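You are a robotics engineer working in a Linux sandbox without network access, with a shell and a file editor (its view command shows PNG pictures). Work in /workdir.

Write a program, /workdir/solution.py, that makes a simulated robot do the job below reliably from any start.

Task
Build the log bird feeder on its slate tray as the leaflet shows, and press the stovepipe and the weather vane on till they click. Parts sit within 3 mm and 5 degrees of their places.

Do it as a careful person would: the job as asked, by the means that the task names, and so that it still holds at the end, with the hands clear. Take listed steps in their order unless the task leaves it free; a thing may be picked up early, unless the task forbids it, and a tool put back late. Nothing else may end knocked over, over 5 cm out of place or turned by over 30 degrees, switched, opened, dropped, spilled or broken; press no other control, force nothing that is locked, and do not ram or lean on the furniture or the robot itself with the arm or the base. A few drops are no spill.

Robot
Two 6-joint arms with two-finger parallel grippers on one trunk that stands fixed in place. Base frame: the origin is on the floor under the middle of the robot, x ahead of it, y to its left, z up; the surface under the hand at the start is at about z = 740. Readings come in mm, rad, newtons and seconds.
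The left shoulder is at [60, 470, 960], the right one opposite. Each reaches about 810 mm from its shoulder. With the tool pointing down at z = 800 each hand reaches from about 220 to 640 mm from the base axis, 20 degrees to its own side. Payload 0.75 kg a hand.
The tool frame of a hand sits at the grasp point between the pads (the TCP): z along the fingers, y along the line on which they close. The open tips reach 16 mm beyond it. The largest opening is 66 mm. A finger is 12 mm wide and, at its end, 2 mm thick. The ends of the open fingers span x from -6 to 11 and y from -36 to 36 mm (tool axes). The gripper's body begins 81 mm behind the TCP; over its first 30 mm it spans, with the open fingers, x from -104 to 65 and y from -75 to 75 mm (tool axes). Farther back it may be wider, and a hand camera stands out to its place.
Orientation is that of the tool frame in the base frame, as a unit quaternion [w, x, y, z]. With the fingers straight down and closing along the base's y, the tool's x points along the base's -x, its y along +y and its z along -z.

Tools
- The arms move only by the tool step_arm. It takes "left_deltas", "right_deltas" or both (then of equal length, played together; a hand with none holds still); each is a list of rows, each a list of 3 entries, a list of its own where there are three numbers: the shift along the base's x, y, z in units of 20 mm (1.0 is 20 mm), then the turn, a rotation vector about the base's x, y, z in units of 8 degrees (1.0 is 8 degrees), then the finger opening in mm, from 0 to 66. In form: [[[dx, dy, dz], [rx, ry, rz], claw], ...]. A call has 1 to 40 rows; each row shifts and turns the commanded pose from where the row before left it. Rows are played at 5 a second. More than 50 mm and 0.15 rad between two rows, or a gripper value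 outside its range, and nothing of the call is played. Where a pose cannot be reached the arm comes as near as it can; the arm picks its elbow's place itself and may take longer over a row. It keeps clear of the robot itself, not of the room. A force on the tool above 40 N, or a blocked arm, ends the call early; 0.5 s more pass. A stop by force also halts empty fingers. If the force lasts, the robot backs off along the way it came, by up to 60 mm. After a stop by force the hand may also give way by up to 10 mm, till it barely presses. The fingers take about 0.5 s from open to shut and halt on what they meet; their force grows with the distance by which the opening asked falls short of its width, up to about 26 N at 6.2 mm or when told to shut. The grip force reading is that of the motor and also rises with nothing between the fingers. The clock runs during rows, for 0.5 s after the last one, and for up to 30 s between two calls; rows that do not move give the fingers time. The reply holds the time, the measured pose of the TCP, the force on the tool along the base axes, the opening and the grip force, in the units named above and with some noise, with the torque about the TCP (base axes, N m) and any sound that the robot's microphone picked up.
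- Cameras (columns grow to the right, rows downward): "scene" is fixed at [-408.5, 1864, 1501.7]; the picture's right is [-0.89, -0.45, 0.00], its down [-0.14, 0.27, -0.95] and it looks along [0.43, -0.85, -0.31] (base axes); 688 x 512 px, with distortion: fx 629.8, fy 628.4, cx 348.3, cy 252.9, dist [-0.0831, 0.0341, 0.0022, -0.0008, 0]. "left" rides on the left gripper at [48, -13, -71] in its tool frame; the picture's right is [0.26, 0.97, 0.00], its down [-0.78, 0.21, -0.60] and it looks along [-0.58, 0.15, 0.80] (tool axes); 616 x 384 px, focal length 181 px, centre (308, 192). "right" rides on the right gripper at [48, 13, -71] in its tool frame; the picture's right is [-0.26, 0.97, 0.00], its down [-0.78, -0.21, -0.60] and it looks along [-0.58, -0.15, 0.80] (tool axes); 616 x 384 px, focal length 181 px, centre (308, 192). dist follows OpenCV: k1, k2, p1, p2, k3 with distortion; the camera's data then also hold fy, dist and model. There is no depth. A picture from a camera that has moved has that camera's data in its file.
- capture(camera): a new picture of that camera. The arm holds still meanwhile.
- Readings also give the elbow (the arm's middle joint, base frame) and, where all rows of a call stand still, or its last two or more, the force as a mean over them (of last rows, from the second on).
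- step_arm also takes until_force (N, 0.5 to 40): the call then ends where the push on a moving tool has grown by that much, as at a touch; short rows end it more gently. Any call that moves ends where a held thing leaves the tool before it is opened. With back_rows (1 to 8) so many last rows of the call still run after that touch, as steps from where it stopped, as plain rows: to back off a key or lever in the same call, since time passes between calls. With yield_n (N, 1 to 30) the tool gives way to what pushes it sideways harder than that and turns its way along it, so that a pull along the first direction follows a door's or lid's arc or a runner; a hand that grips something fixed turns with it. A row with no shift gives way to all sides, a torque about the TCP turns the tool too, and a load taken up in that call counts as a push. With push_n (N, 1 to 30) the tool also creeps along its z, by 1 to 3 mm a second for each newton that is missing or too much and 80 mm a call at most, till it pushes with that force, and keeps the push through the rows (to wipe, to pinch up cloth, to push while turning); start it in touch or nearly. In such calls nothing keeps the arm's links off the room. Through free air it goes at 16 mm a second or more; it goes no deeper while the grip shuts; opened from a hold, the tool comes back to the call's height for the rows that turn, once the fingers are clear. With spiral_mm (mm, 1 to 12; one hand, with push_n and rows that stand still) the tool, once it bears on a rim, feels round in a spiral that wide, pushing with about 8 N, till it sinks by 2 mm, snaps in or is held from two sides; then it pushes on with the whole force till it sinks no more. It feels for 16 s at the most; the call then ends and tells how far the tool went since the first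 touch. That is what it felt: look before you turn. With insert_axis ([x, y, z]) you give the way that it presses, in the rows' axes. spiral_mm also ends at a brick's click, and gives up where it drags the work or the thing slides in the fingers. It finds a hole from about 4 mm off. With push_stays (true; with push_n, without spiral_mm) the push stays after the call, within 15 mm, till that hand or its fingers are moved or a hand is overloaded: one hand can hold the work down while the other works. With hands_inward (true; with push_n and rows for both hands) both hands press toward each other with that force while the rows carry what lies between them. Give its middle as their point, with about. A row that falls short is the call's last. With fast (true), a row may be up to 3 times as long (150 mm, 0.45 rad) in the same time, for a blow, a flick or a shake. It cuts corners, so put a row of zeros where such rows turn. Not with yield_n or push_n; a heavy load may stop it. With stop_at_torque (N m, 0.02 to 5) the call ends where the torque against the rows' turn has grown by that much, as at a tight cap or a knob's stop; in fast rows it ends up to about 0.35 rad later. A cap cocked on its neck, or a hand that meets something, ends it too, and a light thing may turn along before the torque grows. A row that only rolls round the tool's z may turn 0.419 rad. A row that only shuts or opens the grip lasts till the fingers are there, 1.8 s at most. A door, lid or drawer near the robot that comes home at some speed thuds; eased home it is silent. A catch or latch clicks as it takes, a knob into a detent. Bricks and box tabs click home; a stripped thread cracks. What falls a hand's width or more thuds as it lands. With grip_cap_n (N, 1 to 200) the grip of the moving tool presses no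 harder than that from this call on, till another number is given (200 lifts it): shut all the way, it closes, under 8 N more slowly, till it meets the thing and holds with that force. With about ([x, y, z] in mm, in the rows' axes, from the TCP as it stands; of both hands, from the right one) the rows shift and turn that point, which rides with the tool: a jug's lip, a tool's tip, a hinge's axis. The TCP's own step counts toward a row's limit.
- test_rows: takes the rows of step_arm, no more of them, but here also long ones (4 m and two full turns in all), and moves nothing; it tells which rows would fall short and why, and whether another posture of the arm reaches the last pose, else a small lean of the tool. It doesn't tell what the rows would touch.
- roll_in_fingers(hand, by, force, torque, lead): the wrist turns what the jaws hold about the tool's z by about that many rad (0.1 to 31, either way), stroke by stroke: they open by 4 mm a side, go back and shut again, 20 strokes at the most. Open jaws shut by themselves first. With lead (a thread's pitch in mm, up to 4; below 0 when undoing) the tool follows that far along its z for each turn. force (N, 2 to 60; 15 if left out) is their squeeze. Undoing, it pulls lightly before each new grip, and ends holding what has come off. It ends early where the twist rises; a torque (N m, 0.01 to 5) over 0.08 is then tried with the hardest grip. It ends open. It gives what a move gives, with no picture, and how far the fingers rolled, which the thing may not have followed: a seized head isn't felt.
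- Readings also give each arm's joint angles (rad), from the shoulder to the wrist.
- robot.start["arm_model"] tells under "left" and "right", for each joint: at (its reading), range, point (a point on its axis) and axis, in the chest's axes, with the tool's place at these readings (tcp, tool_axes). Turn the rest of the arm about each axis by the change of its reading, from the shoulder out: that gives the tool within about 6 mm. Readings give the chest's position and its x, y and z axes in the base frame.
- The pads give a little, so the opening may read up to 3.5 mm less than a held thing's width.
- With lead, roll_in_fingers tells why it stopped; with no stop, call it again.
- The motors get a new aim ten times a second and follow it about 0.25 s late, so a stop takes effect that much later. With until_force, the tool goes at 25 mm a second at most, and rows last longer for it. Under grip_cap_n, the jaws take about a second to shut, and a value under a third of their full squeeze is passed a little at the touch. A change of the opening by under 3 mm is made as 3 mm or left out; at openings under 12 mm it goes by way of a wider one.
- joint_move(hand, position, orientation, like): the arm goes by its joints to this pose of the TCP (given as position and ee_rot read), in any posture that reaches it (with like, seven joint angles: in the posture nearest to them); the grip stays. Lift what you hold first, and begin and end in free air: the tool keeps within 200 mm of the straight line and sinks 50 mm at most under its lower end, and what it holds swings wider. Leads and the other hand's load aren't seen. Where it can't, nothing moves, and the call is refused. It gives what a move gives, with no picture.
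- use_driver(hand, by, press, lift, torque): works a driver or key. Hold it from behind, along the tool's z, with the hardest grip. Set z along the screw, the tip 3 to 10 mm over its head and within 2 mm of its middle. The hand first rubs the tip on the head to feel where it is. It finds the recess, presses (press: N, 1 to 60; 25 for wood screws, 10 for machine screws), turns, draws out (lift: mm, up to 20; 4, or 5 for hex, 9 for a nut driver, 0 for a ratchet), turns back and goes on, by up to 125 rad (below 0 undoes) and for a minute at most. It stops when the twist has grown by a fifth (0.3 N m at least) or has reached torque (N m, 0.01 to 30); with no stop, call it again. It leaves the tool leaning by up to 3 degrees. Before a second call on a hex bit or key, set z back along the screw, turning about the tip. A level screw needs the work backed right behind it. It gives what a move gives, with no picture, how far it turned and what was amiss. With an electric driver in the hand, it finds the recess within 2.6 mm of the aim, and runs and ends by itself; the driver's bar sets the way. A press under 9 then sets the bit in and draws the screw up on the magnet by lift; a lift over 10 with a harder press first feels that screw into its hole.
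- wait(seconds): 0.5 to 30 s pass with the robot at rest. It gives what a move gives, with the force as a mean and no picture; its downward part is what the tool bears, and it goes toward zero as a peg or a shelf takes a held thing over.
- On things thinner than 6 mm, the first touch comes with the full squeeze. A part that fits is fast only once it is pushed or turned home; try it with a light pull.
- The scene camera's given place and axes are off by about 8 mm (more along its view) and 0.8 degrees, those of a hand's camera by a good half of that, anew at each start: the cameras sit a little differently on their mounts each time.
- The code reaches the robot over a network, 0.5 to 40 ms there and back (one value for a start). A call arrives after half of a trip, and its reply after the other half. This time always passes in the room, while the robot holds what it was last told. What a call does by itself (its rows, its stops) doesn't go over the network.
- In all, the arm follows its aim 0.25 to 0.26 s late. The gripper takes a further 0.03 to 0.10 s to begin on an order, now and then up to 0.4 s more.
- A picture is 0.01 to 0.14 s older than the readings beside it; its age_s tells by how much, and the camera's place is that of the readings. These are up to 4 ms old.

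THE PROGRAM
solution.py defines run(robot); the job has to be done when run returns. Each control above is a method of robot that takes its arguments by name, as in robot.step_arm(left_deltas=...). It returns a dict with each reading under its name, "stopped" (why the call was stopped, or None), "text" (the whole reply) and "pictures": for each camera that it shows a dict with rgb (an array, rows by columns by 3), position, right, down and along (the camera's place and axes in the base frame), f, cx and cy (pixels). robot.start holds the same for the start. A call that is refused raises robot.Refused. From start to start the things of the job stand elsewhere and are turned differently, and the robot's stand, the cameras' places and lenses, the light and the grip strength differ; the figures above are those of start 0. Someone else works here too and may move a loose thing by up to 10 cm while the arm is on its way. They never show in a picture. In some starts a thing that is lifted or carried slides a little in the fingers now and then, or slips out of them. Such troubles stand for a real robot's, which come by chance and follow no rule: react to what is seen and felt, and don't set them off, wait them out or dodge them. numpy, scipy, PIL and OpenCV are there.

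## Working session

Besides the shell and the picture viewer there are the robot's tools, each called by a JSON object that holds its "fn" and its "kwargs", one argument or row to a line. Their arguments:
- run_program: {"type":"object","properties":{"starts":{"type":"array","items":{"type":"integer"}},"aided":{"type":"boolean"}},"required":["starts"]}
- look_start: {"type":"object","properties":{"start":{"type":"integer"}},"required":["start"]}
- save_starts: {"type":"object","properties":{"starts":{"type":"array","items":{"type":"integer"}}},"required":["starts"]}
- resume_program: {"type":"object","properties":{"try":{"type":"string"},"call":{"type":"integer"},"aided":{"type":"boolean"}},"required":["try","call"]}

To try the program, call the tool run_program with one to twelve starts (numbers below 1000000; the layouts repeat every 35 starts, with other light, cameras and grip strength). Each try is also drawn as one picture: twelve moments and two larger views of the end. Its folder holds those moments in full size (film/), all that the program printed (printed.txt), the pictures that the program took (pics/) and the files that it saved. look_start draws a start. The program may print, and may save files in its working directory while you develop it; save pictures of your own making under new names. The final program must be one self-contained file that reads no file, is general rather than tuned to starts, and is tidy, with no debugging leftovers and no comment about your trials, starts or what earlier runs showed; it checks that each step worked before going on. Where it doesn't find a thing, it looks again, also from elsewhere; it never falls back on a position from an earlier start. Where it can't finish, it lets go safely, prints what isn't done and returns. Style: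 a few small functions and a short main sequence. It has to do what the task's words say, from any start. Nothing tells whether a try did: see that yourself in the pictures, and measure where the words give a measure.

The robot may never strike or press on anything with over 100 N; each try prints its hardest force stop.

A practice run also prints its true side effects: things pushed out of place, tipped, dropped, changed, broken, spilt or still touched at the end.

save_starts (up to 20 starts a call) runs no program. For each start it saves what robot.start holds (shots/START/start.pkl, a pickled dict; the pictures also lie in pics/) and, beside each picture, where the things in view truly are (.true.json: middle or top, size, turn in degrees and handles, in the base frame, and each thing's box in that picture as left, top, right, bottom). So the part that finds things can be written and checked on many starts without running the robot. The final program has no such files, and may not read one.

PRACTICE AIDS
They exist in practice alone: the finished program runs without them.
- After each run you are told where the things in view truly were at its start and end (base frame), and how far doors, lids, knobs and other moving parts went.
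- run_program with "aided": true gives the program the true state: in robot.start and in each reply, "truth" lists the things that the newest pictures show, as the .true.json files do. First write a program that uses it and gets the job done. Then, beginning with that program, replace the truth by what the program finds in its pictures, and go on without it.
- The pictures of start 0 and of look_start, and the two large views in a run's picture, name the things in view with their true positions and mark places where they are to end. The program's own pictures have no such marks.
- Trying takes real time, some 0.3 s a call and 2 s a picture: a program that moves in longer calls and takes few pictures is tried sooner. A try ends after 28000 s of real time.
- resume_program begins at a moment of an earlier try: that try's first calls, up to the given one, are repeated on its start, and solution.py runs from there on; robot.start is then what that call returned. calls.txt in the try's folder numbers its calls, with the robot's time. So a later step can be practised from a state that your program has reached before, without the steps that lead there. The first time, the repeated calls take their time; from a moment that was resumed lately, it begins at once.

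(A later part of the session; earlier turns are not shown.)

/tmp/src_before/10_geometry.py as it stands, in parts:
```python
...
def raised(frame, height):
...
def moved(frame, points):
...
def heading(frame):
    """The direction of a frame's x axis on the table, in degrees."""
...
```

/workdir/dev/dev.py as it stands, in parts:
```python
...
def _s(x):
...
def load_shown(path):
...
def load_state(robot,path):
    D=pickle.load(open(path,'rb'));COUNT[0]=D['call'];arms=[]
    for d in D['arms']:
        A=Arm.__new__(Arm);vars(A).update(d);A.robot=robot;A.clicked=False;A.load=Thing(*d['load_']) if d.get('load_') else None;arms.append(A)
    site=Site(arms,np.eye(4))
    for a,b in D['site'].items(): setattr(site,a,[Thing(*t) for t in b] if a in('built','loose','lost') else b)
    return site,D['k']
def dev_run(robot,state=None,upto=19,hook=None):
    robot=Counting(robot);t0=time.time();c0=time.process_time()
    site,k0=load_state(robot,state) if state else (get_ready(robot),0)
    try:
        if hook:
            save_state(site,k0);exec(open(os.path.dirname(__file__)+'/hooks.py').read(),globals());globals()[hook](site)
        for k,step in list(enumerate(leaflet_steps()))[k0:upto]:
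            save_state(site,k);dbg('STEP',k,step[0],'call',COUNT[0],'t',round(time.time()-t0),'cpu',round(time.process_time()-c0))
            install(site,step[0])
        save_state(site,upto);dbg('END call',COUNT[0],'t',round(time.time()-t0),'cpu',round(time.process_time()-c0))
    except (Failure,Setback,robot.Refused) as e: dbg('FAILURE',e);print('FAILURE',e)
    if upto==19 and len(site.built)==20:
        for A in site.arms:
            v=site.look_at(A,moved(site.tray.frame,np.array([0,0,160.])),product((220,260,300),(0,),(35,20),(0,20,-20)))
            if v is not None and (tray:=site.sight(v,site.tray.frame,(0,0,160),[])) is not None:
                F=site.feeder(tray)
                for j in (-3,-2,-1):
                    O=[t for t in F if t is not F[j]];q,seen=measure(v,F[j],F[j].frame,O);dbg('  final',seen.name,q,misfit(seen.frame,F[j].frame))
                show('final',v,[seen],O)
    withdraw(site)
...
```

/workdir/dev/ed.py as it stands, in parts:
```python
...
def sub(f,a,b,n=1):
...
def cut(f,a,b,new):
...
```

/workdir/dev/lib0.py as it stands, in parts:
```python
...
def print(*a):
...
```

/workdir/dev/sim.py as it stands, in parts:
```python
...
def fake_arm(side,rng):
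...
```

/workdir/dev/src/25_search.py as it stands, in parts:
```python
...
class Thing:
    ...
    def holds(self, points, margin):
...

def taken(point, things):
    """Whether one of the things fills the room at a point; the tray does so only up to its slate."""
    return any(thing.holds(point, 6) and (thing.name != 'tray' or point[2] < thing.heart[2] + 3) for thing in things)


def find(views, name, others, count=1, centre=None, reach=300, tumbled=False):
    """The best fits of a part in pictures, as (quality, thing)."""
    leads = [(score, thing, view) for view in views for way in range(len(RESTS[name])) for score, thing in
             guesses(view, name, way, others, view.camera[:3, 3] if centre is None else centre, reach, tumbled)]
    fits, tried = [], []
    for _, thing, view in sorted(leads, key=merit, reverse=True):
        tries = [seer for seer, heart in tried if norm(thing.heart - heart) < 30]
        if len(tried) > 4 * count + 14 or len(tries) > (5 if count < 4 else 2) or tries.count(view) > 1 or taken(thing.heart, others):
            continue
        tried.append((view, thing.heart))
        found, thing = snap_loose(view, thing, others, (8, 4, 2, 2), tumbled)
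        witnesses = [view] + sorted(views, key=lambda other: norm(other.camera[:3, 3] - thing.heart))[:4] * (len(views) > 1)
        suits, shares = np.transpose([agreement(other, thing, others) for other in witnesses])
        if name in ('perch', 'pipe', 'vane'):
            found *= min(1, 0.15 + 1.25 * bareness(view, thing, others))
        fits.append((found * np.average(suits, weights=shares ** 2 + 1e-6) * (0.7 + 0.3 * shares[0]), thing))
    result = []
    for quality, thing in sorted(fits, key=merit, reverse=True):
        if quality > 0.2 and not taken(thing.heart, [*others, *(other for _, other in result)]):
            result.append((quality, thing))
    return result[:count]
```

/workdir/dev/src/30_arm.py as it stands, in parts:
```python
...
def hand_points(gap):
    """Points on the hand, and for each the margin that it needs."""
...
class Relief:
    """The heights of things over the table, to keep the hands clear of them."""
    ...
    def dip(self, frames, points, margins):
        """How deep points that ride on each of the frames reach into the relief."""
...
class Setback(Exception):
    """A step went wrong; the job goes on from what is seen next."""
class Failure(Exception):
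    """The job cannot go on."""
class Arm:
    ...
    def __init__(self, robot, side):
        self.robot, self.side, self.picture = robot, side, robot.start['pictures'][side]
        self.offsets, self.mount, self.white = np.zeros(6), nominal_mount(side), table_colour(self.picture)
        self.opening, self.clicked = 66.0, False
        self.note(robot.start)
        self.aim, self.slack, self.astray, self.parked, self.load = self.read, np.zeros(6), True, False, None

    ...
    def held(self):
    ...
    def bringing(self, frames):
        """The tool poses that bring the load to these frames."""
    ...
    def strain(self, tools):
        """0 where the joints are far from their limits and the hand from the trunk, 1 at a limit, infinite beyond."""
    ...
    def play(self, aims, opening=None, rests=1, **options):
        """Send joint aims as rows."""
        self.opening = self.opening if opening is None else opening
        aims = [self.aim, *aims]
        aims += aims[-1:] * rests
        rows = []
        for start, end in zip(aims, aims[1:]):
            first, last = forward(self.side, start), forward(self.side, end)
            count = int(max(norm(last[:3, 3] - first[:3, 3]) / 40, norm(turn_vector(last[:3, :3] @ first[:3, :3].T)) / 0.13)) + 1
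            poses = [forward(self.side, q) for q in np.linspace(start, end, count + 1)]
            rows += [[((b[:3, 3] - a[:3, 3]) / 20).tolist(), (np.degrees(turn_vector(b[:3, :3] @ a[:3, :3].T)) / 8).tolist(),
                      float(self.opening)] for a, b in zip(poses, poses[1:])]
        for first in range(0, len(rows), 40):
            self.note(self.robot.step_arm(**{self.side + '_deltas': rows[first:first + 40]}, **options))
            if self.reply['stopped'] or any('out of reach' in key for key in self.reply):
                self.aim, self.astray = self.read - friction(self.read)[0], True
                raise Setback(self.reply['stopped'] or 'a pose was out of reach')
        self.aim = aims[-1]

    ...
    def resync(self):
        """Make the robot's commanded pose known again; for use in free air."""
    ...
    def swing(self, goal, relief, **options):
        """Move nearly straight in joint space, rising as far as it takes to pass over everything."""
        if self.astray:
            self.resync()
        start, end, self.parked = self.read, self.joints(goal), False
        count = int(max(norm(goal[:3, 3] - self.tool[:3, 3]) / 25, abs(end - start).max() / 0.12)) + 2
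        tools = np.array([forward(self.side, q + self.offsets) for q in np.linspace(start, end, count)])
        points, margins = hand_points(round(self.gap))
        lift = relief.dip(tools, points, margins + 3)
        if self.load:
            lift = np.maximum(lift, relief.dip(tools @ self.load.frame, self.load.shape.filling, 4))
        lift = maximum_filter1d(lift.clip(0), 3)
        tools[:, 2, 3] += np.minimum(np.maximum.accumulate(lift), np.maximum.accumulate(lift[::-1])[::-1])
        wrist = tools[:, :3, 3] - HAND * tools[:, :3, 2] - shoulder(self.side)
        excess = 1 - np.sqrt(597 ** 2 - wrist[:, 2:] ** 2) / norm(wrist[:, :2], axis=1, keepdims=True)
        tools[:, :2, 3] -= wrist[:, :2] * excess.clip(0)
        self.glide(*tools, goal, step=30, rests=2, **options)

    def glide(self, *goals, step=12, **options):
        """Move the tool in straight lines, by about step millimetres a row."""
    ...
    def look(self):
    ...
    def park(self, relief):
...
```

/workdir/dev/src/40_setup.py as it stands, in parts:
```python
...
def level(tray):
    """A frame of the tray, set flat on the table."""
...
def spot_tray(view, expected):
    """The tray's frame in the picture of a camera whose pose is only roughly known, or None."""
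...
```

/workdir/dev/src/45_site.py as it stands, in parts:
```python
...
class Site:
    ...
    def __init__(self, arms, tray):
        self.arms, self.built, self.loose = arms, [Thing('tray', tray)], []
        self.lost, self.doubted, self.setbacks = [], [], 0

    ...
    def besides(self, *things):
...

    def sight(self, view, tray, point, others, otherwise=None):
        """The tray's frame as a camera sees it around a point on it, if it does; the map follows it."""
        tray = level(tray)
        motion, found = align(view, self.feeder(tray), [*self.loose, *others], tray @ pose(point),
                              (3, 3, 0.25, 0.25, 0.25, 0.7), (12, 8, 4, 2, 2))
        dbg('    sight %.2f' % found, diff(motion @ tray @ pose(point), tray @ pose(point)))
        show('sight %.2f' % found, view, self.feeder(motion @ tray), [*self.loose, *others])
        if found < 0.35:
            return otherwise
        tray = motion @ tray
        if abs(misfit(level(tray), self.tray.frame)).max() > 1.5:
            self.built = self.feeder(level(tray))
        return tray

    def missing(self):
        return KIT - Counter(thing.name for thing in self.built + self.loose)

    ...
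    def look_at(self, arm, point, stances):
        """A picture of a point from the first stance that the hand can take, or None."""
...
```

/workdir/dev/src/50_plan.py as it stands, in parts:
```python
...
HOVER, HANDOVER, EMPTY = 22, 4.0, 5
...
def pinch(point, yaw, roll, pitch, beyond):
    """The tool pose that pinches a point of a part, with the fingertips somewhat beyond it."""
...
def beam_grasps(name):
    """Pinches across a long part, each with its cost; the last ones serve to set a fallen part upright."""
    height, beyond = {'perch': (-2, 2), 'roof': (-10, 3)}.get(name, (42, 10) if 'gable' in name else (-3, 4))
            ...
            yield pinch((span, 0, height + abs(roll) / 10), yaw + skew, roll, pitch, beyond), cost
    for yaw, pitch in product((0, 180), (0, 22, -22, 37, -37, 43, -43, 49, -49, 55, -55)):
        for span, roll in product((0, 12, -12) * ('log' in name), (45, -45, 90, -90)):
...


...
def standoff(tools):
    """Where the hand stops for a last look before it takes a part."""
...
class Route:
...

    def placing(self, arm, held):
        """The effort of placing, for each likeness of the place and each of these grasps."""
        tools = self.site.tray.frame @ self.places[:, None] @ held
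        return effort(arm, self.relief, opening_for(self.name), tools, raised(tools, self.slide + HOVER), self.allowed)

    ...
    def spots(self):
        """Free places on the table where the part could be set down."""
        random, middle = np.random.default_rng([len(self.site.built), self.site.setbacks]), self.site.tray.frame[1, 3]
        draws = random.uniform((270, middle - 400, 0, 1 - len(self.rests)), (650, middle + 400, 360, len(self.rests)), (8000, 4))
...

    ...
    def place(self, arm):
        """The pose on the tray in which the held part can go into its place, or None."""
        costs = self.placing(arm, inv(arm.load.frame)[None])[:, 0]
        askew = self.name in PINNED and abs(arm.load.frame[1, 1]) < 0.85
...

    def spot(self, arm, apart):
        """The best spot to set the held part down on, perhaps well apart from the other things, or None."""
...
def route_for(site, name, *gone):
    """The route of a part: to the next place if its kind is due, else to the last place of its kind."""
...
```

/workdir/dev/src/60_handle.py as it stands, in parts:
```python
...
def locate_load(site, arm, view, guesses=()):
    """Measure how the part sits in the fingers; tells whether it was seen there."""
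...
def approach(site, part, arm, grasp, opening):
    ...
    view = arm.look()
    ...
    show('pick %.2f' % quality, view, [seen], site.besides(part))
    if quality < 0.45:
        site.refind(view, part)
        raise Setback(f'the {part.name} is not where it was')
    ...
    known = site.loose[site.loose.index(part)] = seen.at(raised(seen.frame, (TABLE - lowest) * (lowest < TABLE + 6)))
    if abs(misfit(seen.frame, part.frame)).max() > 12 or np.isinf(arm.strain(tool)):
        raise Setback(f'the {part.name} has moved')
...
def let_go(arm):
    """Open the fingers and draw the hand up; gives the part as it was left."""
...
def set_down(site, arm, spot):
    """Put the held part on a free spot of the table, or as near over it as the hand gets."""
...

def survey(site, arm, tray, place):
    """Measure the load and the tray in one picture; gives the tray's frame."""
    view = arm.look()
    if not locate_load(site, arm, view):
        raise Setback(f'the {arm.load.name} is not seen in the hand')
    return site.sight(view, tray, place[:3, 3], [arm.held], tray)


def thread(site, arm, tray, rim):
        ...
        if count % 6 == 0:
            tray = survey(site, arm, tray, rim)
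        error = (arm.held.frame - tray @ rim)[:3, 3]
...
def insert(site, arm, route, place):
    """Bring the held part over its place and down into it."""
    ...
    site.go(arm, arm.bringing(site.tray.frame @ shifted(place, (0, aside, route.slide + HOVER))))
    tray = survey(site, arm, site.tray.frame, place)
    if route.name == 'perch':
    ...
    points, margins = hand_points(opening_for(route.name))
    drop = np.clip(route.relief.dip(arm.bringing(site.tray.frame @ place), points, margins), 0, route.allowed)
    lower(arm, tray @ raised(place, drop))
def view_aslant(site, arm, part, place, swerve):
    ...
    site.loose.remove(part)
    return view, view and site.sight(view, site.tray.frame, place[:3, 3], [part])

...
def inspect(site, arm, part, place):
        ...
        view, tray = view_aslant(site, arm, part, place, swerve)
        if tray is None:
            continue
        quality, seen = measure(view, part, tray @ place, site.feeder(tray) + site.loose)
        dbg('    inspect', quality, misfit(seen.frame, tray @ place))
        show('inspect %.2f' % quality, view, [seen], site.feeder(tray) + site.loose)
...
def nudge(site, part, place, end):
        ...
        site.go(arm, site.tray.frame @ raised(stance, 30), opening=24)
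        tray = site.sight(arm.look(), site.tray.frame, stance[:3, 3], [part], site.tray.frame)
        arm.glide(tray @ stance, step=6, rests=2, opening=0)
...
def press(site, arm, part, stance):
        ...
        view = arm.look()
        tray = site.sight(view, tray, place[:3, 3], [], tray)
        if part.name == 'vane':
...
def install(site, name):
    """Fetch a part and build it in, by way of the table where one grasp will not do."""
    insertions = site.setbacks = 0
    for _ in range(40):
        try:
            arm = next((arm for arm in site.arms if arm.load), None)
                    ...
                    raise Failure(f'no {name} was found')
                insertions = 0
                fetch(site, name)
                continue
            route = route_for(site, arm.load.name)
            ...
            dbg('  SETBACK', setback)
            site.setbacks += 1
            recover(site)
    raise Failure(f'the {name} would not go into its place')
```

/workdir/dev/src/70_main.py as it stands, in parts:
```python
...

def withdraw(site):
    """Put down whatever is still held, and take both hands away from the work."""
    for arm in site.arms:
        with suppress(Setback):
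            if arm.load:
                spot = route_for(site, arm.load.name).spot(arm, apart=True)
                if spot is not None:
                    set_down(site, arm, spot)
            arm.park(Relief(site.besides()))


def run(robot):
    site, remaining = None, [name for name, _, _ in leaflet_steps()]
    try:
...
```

View /tmp/a.png

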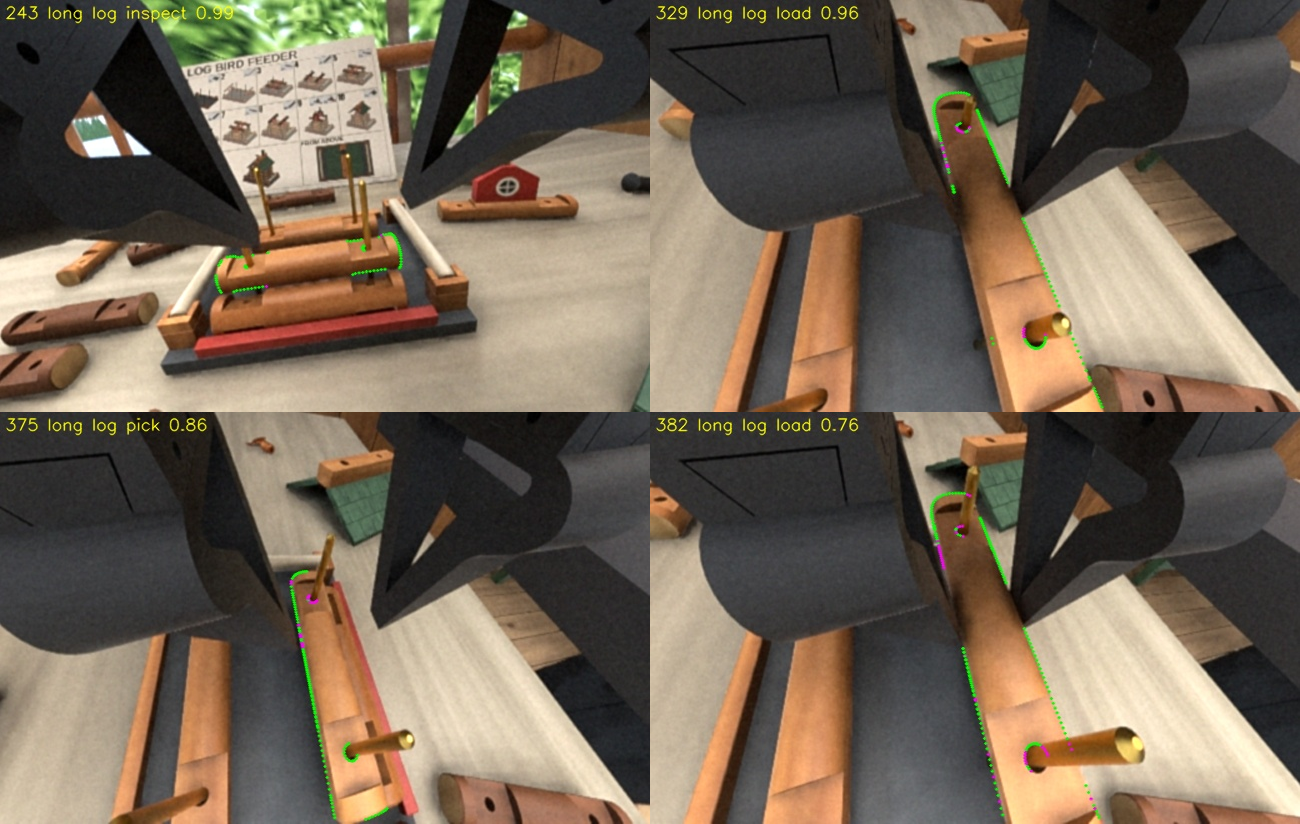

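```bash
cd /workdir; cat > /tmp/tw.py <<'E'
import sys; sys.path.insert(0,'/workdir/dev')
sys.argv=['x','0']
from sim import *
rng=np.random.default_rng([20,0])
v,T,O=load_shown('/workdir/runs/035_start9/shown/0243_inspect.pkl')
log=min(O,key=lambda t:norm(t.heart-(415,-91,767)));print(log.frame, O[0].frame[:3,3],heading(O[0].frame))
arms=[fake_arm(s,rng) for s in SIGN];R=Relief([t for t in O if t is not log]);rows=[]
for gap in (36,30):
 P,M=hand_points(gap);rows=[]
 for span,yaw,roll,pitch,beyond in product((0,12,-12,22,-22,50,-50,62,-62),(0,180),(45,-45,66,-66,78,-78,90,-90,102,-102,114,-114),(0,12,-12,22,-22,37,-37,49,-49,60,-60),(4,-1)):
  t=log.frame@pinch((span,0,0),yaw,roll,pitch,beyond)
  if t[2,2]>-.3: continue
  for arm in arms:
    s=max(arm.strain(t),arm.strain(standoff(t)))
    if np.isfinite(s):
        d=R.dip(t,P,M)
        rows.append((d,R.dip(standoff(t),P,M),R.dip(t,P[M==0],0),R.dip(t,P[M==1],1),s,arm.side,span,yaw,roll,pitch,beyond))
 rows.sort(key=lambda r:max(r[:2]))
 for r in rows[:14]: print(gap,dev._s(r))
E
OMP_NUM_THREADS=1 python /tmp/tw.py
```

```text
[[ -0.    -0.71   0.71 415.07]
 [  1.    -0.     0.   -91.36]
 [ -0.     0.71   0.71 767.28]
 [  0.     0.     0.     1.  ]] [466.2  -93.3  753.93] 0.1886629889976985
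36 (-7.44 -37.59 -7.49 -31.73 [0.0] right -50 0 -45 -12 -1)
36 (-6.61 -55.03 -6.61 -17.31 [0.0] right -62 0 -45 -22 -1)
36 (-6.34 -46.64 -6.34 -6.59 [0.0] left 62 0 -45 22 -1)
36 (-6.19 -46.49 -6.19 -9.21 [0.0] left 62 180 45 -22 -1)
36 (-6.18 -50.39 -6.76 -9.11 [0.0] right -62 180 45 22 -1)
36 (-4.92 -40.09 -4.92 -10.82 [0.0] left 50 180 45 -37 -1)
36 (-4.44 -39.79 -5.16 -4.44 [0.0] left 50 0 -45 37 -1)
36 (-4.41 -60.15 -6.38 -21.79 [0.0] left 50 0 -45 22 -1)
36 (-2.85 -36.40 -5.30 -2.85 [0.0] right -62 0 -45 -37 -1)
36 (-2.64 -61.55 -7.19 -11.71 [0.1] left 62 0 -45 12 -1)
36 (-2.55 -14.74 -2.60 -26.84 [0.0] right -50 0 -45 -12 4)
36 (-1.97 -51.89 -1.97 -19.33 [0.0] right -62 0 -45 -22 4)
36 (-1.89 -79.86 -1.89 -43.01 [0.0] right -12 0 -66 0 -1)
36 (-1.85 -79.82 -1.85 -43.01 [0.0] right 0 0 -66 0 -1)
30 (-6.61 -55.03 -6.61 -17.32 [0.0] right -62 0 -45 -22 -1)
30 (-6.34 -46.52 -6.34 -6.59 [0.0] left 62 0 -45 22 -1)
30 (-6.19 -46.37 -6.19 -9.20 [0.0] left 62 180 45 -22 -1)
30 (-6.18 -50.42 -6.76 -9.11 [0.0] right -62 180 45 22 -1)
30 (-4.92 -39.28 -4.92 -10.81 [0.0] left 50 180 45 -37 -1)
30 (-4.44 -39.52 -5.16 -4.44 [0.0] left 50 0 -45 37 -1)
30 (-2.96 -78.79 -2.96 -44.08 [0.0] right -12 0 -66 0 -1)
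30 (-2.93 -78.75 -2.93 -44.08 [0.5] right 0 180 66 0 -1)
30 (-2.93 -78.75 -2.93 -44.08 [0.0] right 0 0 -66 0 -1)
30 (-2.85 -36.40 -5.30 -2.85 [0.0] right -62 0 -45 -37 -1)
30 (-2.64 -61.54 -7.19 -11.71 [0.1] left 62 0 -45 12 -1)
30 (-2.04 -68.74 -2.04 -40.64 [0.0] right -22 0 -66 12 -1)
30 (-2.01 -68.74 -2.01 -40.64 [0.6] left -12 0 -66 12 -1)
30 (-2.01 -68.74 -2.01 -40.64 [0.0] right -12 0 -66 12 -1)
```

```bash
cd /workdir; for r in runs/033* runs/035* runs/032*; do awk -v r=${r#runs/} '/^STEP/{s=$3" "$4} /gap /{n=0} /  sight/{n++; if($2<0.6) printf "%s %s #%d %s; ", r, s, n, $2} END{print ""}' $r/dbg.txt | sed 's/0[0-9][0-9]_start//g' | cut -c1-420; done
```

```text
46 roof call #2 0.00; 46 roof call #3 0.00; 46 roof call #4 0.00; 
63 roof call #2 0.00; 63 roof call #3 0.00; 63 roof call #5 0.00; 63 roof call #6 0.00; 
68 roof call #2 0.00; 68 roof call #3 0.00; 68 roof call #4 0.00; 68 roof call #2 0.00; 68 roof call #3 0.00; 68 roof call #4 0.00; 


8 short log #2 0.56; 8 short log #4 0.51; 8 short log #2 0.59; 8 short log #3 0.49; 8 short log #4 0.59; 8 roof call #2 0.00; 8 roof call #3 0.00; 
```

```bash
cd /workdir/dev; cat > e_.py <<'E'
from ed import *
cut('50_plan.py',"    for yaw, pitch in product((0, 180), (0, 22, -22, 37","@cache",'''    for yaw, pitch in product((0, 180), (0, 12, -12, 22, -22, 37, -37, 43, -43, 49, -49, 55, -55)):
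        for span, roll, beyond in product((0, 12, -12, 50, -50) * ('log' in name), (0, 45, -45, 90, -90), (4, -1)):
            yield pinch((span, 0, 0), yaw, roll, pitch, beyond), 5.7 - abs(pitch) / 200 + abs(span) / 25 - beyond / 5
        for slant in (pitch, pitch + 95, pitch - 95) * ('gable' in name):
            yield pinch((0, 0, 26), yaw + 90, 0, slant, 4), 4.5 + abs(slant) / 200


''')
sub('50_plan.py','''    def placing(self, arm, held):''','''    def placing(self, arm, held, leeway=0):''')
sub('50_plan.py','''raised(tools, self.slide + HOVER), self.allowed)''','''raised(tools, self.slide + HOVER), self.allowed + leeway)''')
sub('50_plan.py','''self.placing(arm, inv(arm.load.frame)[None])[:, 0]''','''self.placing(arm, inv(arm.load.frame)[None], leeway=3)[:, 0]''')
sub('50_plan.py','''[len(self.site.built), self.site.setbacks]''','''[len(self.site.built), self.site.attempt]''')
sub('45_site.py',"self.lost, self.doubted, self.setbacks","self.lost, self.doubted, self.attempt")
sub('60_handle.py',"""    insertions = site.setbacks = 0
    for _ in range(40):
""","""    insertions = 0
    for site.attempt in range(40):
""")
sub('60_handle.py',"""            site.setbacks += 1
""","")
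sub('60_handle.py',"np.isinf(arm.strain(tool)):","np.isinf(arm.strain(known.frame @ grasp)):")
sub('60_handle.py',"""    if quality < 0.45:
        site.refind""","""    if quality < (0.6 if 'log' in part.name else 0.42) or taken(seen.heart, site.besides(part), 0):
        site.refind""")
sub('25_search.py',"def taken(point, things):","def taken(point, things, margin=6):")
sub('25_search.py',"thing.holds(point, 6)","thing.holds(point, margin)")
sub('60_handle.py',"route.relief.dip(arm.bringing(site.tray.frame @ place), points, margins), 0, route.allowed)","route.relief.dip(arm.bringing(site.tray.frame @ place), points, margins), 0, route.allowed + 3)")
sub('30_arm.py',"""            self.resync()
        start, end""","""            self.resync()
        if self.load and (depth := relief.dip(self.held.frame, self.load.shape.filling, 1)) > 0:
            self.glide(raised(self.tool, depth + 10), step=5, rests=2)
        start, end""")
sub('30_arm.py',"""                raise Setback(self.reply['stopped'] or""","""                self.knocks += 'force' in str(self.reply['stopped'])
                if self.knocks > 5:
                    raise Failure(f'the {self.side} hand keeps running into something')
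                raise Setback(self.reply['stopped'] or""")
sub('30_arm.py',"self.opening, self.clicked = 66.0, False","self.opening, self.clicked, self.knocks = 66.0, False, 0")
sub('../dev.py',"A.clicked=False;","A.clicked=False;A.knocks=0;")
cut('70_main.py','def withdraw','def run','''def withdraw(site):
    """Put down whatever is still held, and take both hands away from the work."""
    for arm in site.arms:
        with suppress(Setback, Failure):
            if arm.load and (spot := route_for(site, arm.load.name).spot(arm, apart=True)) is not None:
                set_down(site, arm, spot)
        with suppress(Setback, Failure):
            if arm.load:
                let_go(arm)
            arm.park(Relief(site.besides()))


''')
sub('45_site.py','''    def missing(self):''','''    def refind_tray(self):
        """Look for the tray from above, with a free hand."""
        for arm, roll in product(self.arms, (0, 70, -70)):
            view = None if arm.load else self.look_at(arm, self.tray.heart, [(330, roll)])
            seen = view and spot_tray(view, [self.tray.frame])
            if seen is not None and self.sight(view, seen, np.zeros(3), []) is not None:
                return
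        raise Failure('the tray is no longer seen')

    def missing(self):''')
sub('60_handle.py','''def survey(site, arm, tray, place):
    """Measure the load and the tray in one picture; gives the tray's frame."""
    view = arm.look()
    if not locate_load(site, arm, view):
        raise Setback(f'the {arm.load.name} is not seen in the hand')
    return site.sight(view, tray, place[:3, 3], [arm.held], tray)
''','''def survey(site, arm, place, tray=None):
    """Measure the load and the tray in one picture; gives the tray's frame, which stays as given if it is hidden."""
    view = arm.look()
    if not locate_load(site, arm, view):
        raise Setback(f'the {arm.load.name} is not seen in the hand')
    if (tray := site.sight(view, place[:3, 3], [arm.held], tray, tray)) is None:
        site.refind_tray()
        raise Setback('the tray was not in its place')
    return tray
''')
sub('60_handle.py',"survey(site, arm, tray, rim)","survey(site, arm, rim, tray)",0)
sub('60_handle.py',"survey(site, arm, site.tray.frame, place)","survey(site, arm, place)")
sub('60_handle.py',"survey(site, arm, tray, place)","survey(site, arm, place, tray)")
sub('45_site.py','''    def sight(self, view, tray, point, others, otherwise=None):
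        """The tray's frame as a camera sees it around a point on it, if it does; the map follows it."""
        tray = level(tray)
''','''    def sight(self, view, point, others, expected=None, otherwise=None):
        """The tray's frame as a camera sees it around a point on it, if it does; the map follows it."""
        tray = level(self.tray.frame if expected is None else expected)
''')
sub('45_site.py',"self.sight(view, seen, np.zeros(3), [])","self.sight(view, np.zeros(3), [], seen)")
sub('60_handle.py',"site.sight(view, site.tray.frame, place[:3, 3], [part])","site.sight(view, place[:3, 3], [part])")
sub('60_handle.py',"site.sight(arm.look(), site.tray.frame, stance[:3, 3], [part], site.tray.frame)","site.sight(arm.look(), stance[:3, 3], [part], otherwise=site.tray.frame)")
sub('60_handle.py',"site.sight(view, tray, place[:3, 3], [], tray)","site.sight(view, place[:3, 3], [], tray, tray)")
sub('../dev.py',"site.sight(v,site.tray.frame,(0,0,160),[])","site.sight(v,(0,0,160),[])")
sub('60_handle.py',"""        if tray is None:
            continue
        quality, seen = measure""","""        if tray is None:
            site.refind_tray()
            continue
        quality, seen = measure""")
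sub('25_search.py',"""        fits.append((found * np.average""","""        found *= 1 - 0.2 * (moved(thing.frame, thing.shape.corners)[:, 2].min() > TABLE + 20)
        fits.append((found * np.average""")
E
python e_.py; cd ..; grep -n "sight(\|survey(" dev/src/*.py | cut -c1-150; OMP_NUM_THREADS=1 python dev/sim.py 100 5 15 20 0
```

```text
dev/src/45_site.py:21:    def sight(self, view, point, others, expected=None, otherwise=None):
dev/src/45_site.py:40:            if seen is not None and self.sight(view, np.zeros(3), [], seen) is not None:
dev/src/60_handle.py:120:def survey(site, arm, place, tray=None):
dev/src/60_handle.py:125:    if (tray := site.sight(view, place[:3, 3], [arm.held], tray, tray)) is None:
dev/src/60_handle.py:137:            tray = survey(site, arm, rim, tray)
dev/src/60_handle.py:141:            return survey(site, arm, rim, tray) if count % 6 else tray
dev/src/60_handle.py:161:    tray = survey(site, arm, place)
dev/src/60_handle.py:170:    tray = survey(site, arm, place, tray)
dev/src/60_handle.py:188:    return view, view and site.sight(view, place[:3, 3], [part])
dev/src/60_handle.py:241:        tray = site.sight(arm.look(), stance[:3, 3], [part], otherwise=site.tray.frame)
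dev/src/60_handle.py:281:        tray = site.sight(view, place[:3, 3], [], tray, tray)
 5  20s p p[8.5/4.0] l l s s l l s s l l[9.8/4.9]>l s s[9.8/4.9]>s g r[17.8/5.0]>r[9.0/4.7]>r R I v>v  | 
15  42s p p l>l>l l[8.9/0.2]>l s s l>l l>l s s l[10.4/5.8]>l l[16.7/4.8]^l s>s D100 s>s g r[10.3/4.8]>r R I v[13.8/3.3]>v>v  | 
20  40s D40 p p l l s s l l s s D100 l>l l[16.1/4.7]^l s s[15.2/4.7]^s g r[17.9/5.0]>r[8.9/4.7]>r R>R I[15.6/6.5] v>v  | 
 0  33s p g>p[9.4/4.2]>p l[8.5/2.3] l s s l>l l s>s s l[8.3/3.1] l[16.1/4.7]^l s[9.0/2.4]>s s[10.3/4.9]>s g r[18.3/5.0]>r[9.3/4.7]>r R I v>v  | 
```

```bash
cd /workdir; ls; ls dev dev/src; wc -l dev/src/*; ls runs | tail -20
```

```text
dev
pics
runs
shots
solution.py
start0
dev:
__pycache__
body.py
build.py
cal2.py
cal3.py
cal_parts.py
cal_tray.py
calib.py
col.py
crop.py
dev.py
e_.py
ed.py
err1.pkl
err1.py
err2.py
fin1.py
fin2.py
fin3.py
fin_med.pkl
fing.py
fric.py
g.sh
grid.py
hooks.py
layout0.pkl
layout1.pkl
layout10.pkl
layout11.pkl
layout13.pkl
layout15.pkl
layout16.pkl
layout2.pkl
layout20.pkl
layout21.pkl
layout26.pkl
layout28.pkl
layout3.pkl
layout30.pkl
layout33.pkl
layout5.pkl
layout7.pkl
lg.sh
lib0.py
maps.py
plot.py
sh.py
show.py
sim.py
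snap
src
t_bloom.py
t_find.py
t_fp.py
t_insp.py
t_perch.py
t_pipe.py
t_plan.py
t_prof.py
t_sight.py
t_stat.py
t_stiff.py
tvr.py
z.py

dev/src:
00_head.py
10_geometry.py
15_parts.py
20_vision.py
25_search.py
30_arm.py
40_setup.py
45_site.py
50_plan.py
60_handle.py
70_main.py
   37 dev/src/00_head.py
  136 dev/src/10_geometry.py
   97 dev/src/15_parts.py
  157 dev/src/20_vision.py
  206 dev/src/25_search.py
  269 dev/src/30_arm.py
   86 dev/src/40_setup.py
  118 dev/src/45_site.py
  228 dev/src/50_plan.py
  375 dev/src/60_handle.py
   33 dev/src/70_main.py
 1742 total
029_start10
029_start20
029_start26
030_start20
031_start20
032_start26
033_start36
033_start40
033_start45
033_start46
033_start63
033_start68
034_start1
034_start10
034_start20
034_start26
035_start4
035_start6
035_start8
035_start9
```

```bash
cd /workdir/dev/src; cat 00_head.py 10_geometry.py 15_parts.py
```

```text
from collections import Counter
from contextlib import suppress
from functools import cache, cached_property
from itertools import product
from operator import itemgetter

import cv2
import numpy as np
from numpy.linalg import inv, norm
from scipy.ndimage import distance_transform_edt, maximum_filter1d
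from scipy.optimize import least_squares
from scipy.spatial import ConvexHull
from scipy.spatial.transform import Rotation

TABLE = 740.0
merit = itemgetter(0)

# Ranges of log(red / green), log(blue / green) and log(green), each relative to the table's colour.
COLOURS = {
    'table': [(-0.08, 0.06), (-0.08, 0.10), (-1.6, 0.8)],
    'pine': [(0.15, 0.55), (-0.70, -0.18), (-1.6, 0.5)],
    'walnut': [(0.15, 0.50), (-0.30, 0.02), (-2.0, 0.0)],
    'grain': [(0.03, 0.25), (-0.50, -0.10), (-1.8, 0.0)],
    'birch': [(-0.08, 0.06), (-0.12, 0.10), (-0.8, 1.0)],
    'slate': [(-0.22, -0.06), (0.10, 0.28), (-1.8, 0.0)],
    'red': [(0.45, 1.30), (-0.20, 0.18), (-2.2, -0.1)],
    'green': [(-0.80, -0.22), (-0.25, 0.15), (-2.2, 0.1)],
    'brass': [(-0.05, 0.45), (-1.30, -0.15), (-1.8, 0.9)],
    'copper': [(0.28, 1.00), (-1.20, -0.25), (-1.8, 0.6)],
    'black': [(-0.25, 0.05), (-0.02, 0.32), (-3.5, -0.6)],
    'iron': [(-0.25, 0.30), (-0.15, 0.32), (-3.5, -0.6)],
    'ink': [(-0.40, 0.60), (-0.60, 0.25), (-3.0, -0.4)],
    'hole': [(-0.20, 0.80), (-0.90, 0.25), (-4.0, -0.45)],
    'finger': [(-0.25, 0.15), (-0.10, 0.35), (-3.5, -0.4)],
}
MATERIAL = {name: index for index, name in enumerate(COLOURS)}
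PALETTE = np.array(list(COLOURS.values()), np.float32)
# ---------------------------------------------------------------- poses

X, Y, Z = np.eye(3)
DOWNWARD = np.diag([-1.0, 1.0, -1.0])


def pose(position=(0, 0, 0), rotation=np.eye(3)):
    result = np.eye(4)
    result[:3, :3], result[:3, 3] = rotation, position
    return result


def turn(vector):
    """The rotation matrix of a rotation vector."""
    return cv2.Rodrigues(np.array(vector, float))[0]


def spin(axis, degrees):
    return turn(axis * np.radians(degrees))


def turn_vector(rotation):
    return Rotation.from_matrix(rotation).as_rotvec()


def shifted(frame, offset):
    return pose(offset) @ frame


def raised(frame, height):
    return shifted(frame, (0, 0, height))


def moved(frame, points):
    return points @ frame[:3, :3].T + frame[:3, 3]


def unit(vectors):
    return vectors / (norm(vectors, axis=-1, keepdims=True) + 1e-12)


def between(start, end, step):
    """Poses on the straight way from start to end, about step millimetres apart; a radian counts as 150."""
    shift, twist = end[:3, 3] - start[:3, 3], turn_vector(end[:3, :3] @ start[:3, :3].T)
    shares = np.linspace(0, 1, int(max(norm(shift), 150 * norm(twist)) / step) + 2)[1:]
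    return np.array([pose(start[:3, 3] + share * shift, turn(share * twist) @ start[:3, :3]) for share in shares])


def misfit(frame, place):
    """How a frame lies off its place, along and about the place's axes, in millimetres and degrees."""
    relative = inv(place) @ frame
    return np.concatenate([relative[:3, 3], np.degrees(turn_vector(relative[:3, :3]))])


def heading(frame):
    """The direction of a frame's x axis on the table, in degrees."""
    return np.degrees(np.arctan2(frame[1, 0], frame[0, 0]))


# ---------------------------------------------------------------- shapes

class Shape:
    """A rigid thing made of convex solids, each given as (material, corner points)."""

    def __init__(self, solids):
        self.materials = np.array([MATERIAL[name] for name, _ in solids])
        self.corners = np.vstack([points for _, points in solids])
        self.middles = np.array([np.mean(points, axis=0) for _, points in solids])
        planes, ends, sides, owners, first = [], [], [], [], 0
        for index, (_, points) in enumerate(solids):
            hull = ConvexHull(points)
            planes.append(np.unique(hull.equations.round(5) + 0.0, axis=0))
            normals = hull.equations[:, :3]
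            for face, corner in np.argwhere(hull.neighbors > np.arange(len(normals))[:, None]):
                pair = normals[[face, hull.neighbors[face, corner]]]
                if pair[0] @ pair[1] < 0.9999:
                    ends.append(first + np.delete(hull.simplices[face], corner))
                    sides.append(pair)
                    owners.append(index)
            first += len(points)
        self.ends, self.sides, self.owners = np.array(ends), np.array(sides), np.array(owners)
        self.planes = np.vstack(planes).astype(np.float32)
        self.starts = np.cumsum([0] + [len(group) for group in planes[:-1]])
        self.low, self.high = self.corners.min(axis=0), self.corners.max(axis=0)
        self.filling = np.vstack([lattice(*zip(points.min(axis=0), points.max(axis=0)), 25) for _, points in solids])

    def hit(self, eye, rays):
        """How far along each ray from the eye the shape is met, and the material there."""
        depth, material = np.full(len(rays), np.inf), np.zeros(len(rays), int)
        with np.errstate(all='ignore'):
            slabs = (np.array([self.low, self.high]) - eye)[:, None] / rays
            near = slabs.min(axis=0).max(axis=1) <= slabs.max(axis=0).min(axis=1)
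            if near.any():
                slope = rays[near].astype(np.float32) @ self.planes[:, :3].T
                reach = -(self.planes @ np.append(eye, 1).astype(np.float32)) / slope
                enter = np.maximum.reduceat(np.where(slope < 0, reach, -np.inf), self.starts, axis=1)
                leave = np.minimum.reduceat(np.where(slope >= 0, reach, np.inf), self.starts, axis=1)
                enter[(enter > leave) | (enter < 0)] = np.inf
                depth[near], material[near] = enter.min(axis=1), self.materials[enter.argmin(axis=1)]
        return depth, material * np.isfinite(depth)


def box(x, y, z):
    return np.array([(a, b, c) for a in x for b in y for c in z], float)


def lattice(x, y, z, step):
    """Points about step apart that fill a box."""
    return box(*(np.linspace(low, high, int((high - low) / step + 1.7)) for low, high in (x, y, z)))


def both(half):
    return -half, half


def lathe(profile, x=0.0, y=0.0, sides=16):
    """The points of a solid of revolution about an upright axis, from (z, radius) pairs."""
    angles = np.arange(sides) * 2 * np.pi / sides
    return np.array([(x + r * np.cos(a), y + r * np.sin(a), z) for z, r in profile for a in angles])


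def rod(profile, squareness, sides=24):
    """The points of a rod along x with a rounded square section, from (x, half width) pairs."""
    angles = np.arange(sides) * 2 * np.pi / sides
    ring = np.column_stack([np.cos(angles), np.sin(angles)])
    ring /= norm(ring, squareness, axis=1, keepdims=True)
    return np.array([(x, *(half * point)) for x, half in profile for point in ring])


def plate(outline, thickness):
    """The points of a flat plate in the x-z plane."""
    return np.array([(x, y, z) for x, z in outline for y in both(thickness / 2)], float)


def disc(x, z, radius):
    return 'hole', lathe([(z - 0.05, radius), (z + 0.05, radius)], x)
# ---------------------------------------------------------------- the parts, as measured

def log_solids(wood, hole):
    """A notched log along x with a hole on either side of its middle."""
    core = rod([(-hole - 14, 11.8), (hole + 14, 11.8)], 2.7)
    core[:, 2] = np.where(abs(core[:, 2]) > 5.5, np.sign(core[:, 2]) * 6, core[:, 2])
    solids = [(wood, core), (wood, rod([(14 - hole, 11.8), (hole - 14, 11.8)], 2.7))]
    for end in (1, -1):
        solids.append((wood, rod([(end * (hole + x), r) for x, r in [(14, 11.8), (21, 11.8), (22, 10.8)]], 2.7)))
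        solids.append(('grain', rod([(end * (hole + x), 10.5) for x in (22, 22.05)], 2.7)))
        solids += [disc(end * hole, z, 3.4) for z in both(6)]
    return solids


def gable_solids(paint, pin):
    face = [(-30, 8), (30, 8), (30, 38.5), (7, 53), (-7, 53), (-30, 38.5)]
    spike = lathe([(53, pin), (85.5, pin), (87, pin - 1)])
    return log_solids('pine', 45) + [(paint, plate(face, 11.8)), ('brass', spike)]


def roof_solids():
    """The origin is on top of the ridge beam, and x runs from the small hole to the large one."""
    slope = [(12, -20.6), (73, -61.7), (69.5, -66), (12, -26.6)]
    solids = [('pine', box(both(66), both(12), (-22, 0))), disc(-35, 0, 4.3), disc(35, 0, 6.25)]
    return solids + [('green', np.array([(x, side * y, z) for x in both(66) for y, z in slope])) for side in (1, -1)]


def vane_solids():
    """The origin is at the mouth of the socket, and x points to the fish's head."""
    body = [(19.3, 37.2), (11.6, 43), (-0.3, 44.7), (-12.8, 37.2), (-0.8, 29.6), (12.1, 31.4)]
    tail = [(-12.3, 37.2), (-20.6, 43.4), (-20.6, 29.6)]
    solids = lathe([(0, 8), (17.7, 8)]), lathe([(17.7, 1.9), (30.6, 1.9)], sides=8), plate(body, 1.6), plate(tail, 1.6)
    return [('copper', points) for points in solids]


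def pipe_solids():
    profiles = [(0, 9), (30.5, 9)], [(30.5, 6), (33.4, 6)], [(33.4, 13), (34, 13), (42.5, 0.5)]
    return [('iron', lathe(profile)) for profile in profiles]


def tray_solids():
    """The origin is on top of the slate, and x points away from the red rail."""
    solids = [('slate', box(both(72), both(105), (-0.5, 0))), ('black', box(both(72), both(105), (-11.5, -0.5))),
              ('black', box(both(30), both(60), (-14, -11.5))),
              ('red', box((-72, -64), both(80), (0, 8))), ('pine', box((66, 72), both(80), (0, 8)))]
    cradle = [box((48, 64), (82, 104), (0, 16)), box((59, 64), (82, 104), (16, 24.5)),
              box((48, 59), (82, 86), (16, 24.5)), box((48, 59), (100, 104), (16, 24.5))]
    for x, y in [(1, 1), (1, -1), (-1, 1), (-1, -1)]:
        solids.append(('brass', lathe([(0, 2.5), (91.5, 2.5), (93.3, 1)], 35 * x, 45 * y)))
        solids += [('pine', block * (x, y, 1)) for block in cradle]
    return solids


def leaflet_solids():
    """The leaning card, known by its picture of the feeder from above; the origin is on its bottom edge."""
    printed = [('green', 0.6, (7, 36), (15, 77)), ('green', 0.6, (-36, -7), (15, 77)), ('pine', 0.6, (-7, 7), (15, 77)),
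               ('ink', 0.3, both(51), (11, 81)), ('table', 0.0, (-91, 329), (0, 297))]
    return [(colour, box((-raised, 1), across, up) @ spin(Y, 30).T) for colour, raised, across, up in printed]


SHAPES = {name: Shape(solids) for name, solids in {
    'tray': tray_solids(),
    'leaflet': leaflet_solids(),
    'perch': [('birch', rod([(-58, 5.3), (-57.3, 6), (57.3, 6), (58, 5.3)], 2, 16))],
    'long log': log_solids('pine', 45),
    'short log': log_solids('walnut', 35),
    'red gable': gable_solids('red', 3),
    'green gable': gable_solids('green', 5),
    'roof': roof_solids(),
    'vane': vane_solids(),
    'pipe': pipe_solids(),
}.items()}

KIT = Counter({'leaflet': 1, 'roof': 1, 'red gable': 1, 'green gable': 1, 'long log': 6, 'short log': 6, 'perch': 2,
               'pipe': 1, 'vane': 1})
REVERSIBLE = 'perch', 'long log', 'short log', 'red gable', 'green gable'
PINNED = 'long log', 'short log', 'red gable', 'green gable', 'roof'
RESTS = {name: [np.eye(3)] for name in SHAPES}
RESTS['pipe'] = [spin(Y, 83)]
RESTS['red gable'] = RESTS['green gable'] = [np.eye(3), spin(X, 95.3)]
RESTS['vane'] += [spin(X, 90) @ spin(Z, roll) for roll in (0, 180, -16, 16, 164, 196)]


def leaflet_steps():
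    """The parts in the leaflet's order, each with its place on the tray and how far it slides down into it."""
    for y in both(93):
        yield 'perch', pose((0, y, 22)), 8.5
    for z in (12, 36, 60):
        for x in both(-35):
            yield 'long log', pose((x, 0, z), spin(Z, 90)), 99.3 - z
        for y in both(45):
            yield 'short log', pose((0, y, z + 12)), 87.3 - z
    yield 'green gable', pose((35, 0, 84), spin(Z, 90)), 15.3
    yield 'red gable', pose((-35, 0, 84), spin(Z, 90)), 15.3
    yield 'roof', pose((0, 0, 161)), 32
    yield 'pipe', pose((35, 0, 161)), 10
    yield 'vane', pose((-35, 0, 161), spin(Z, 90)), 10
```

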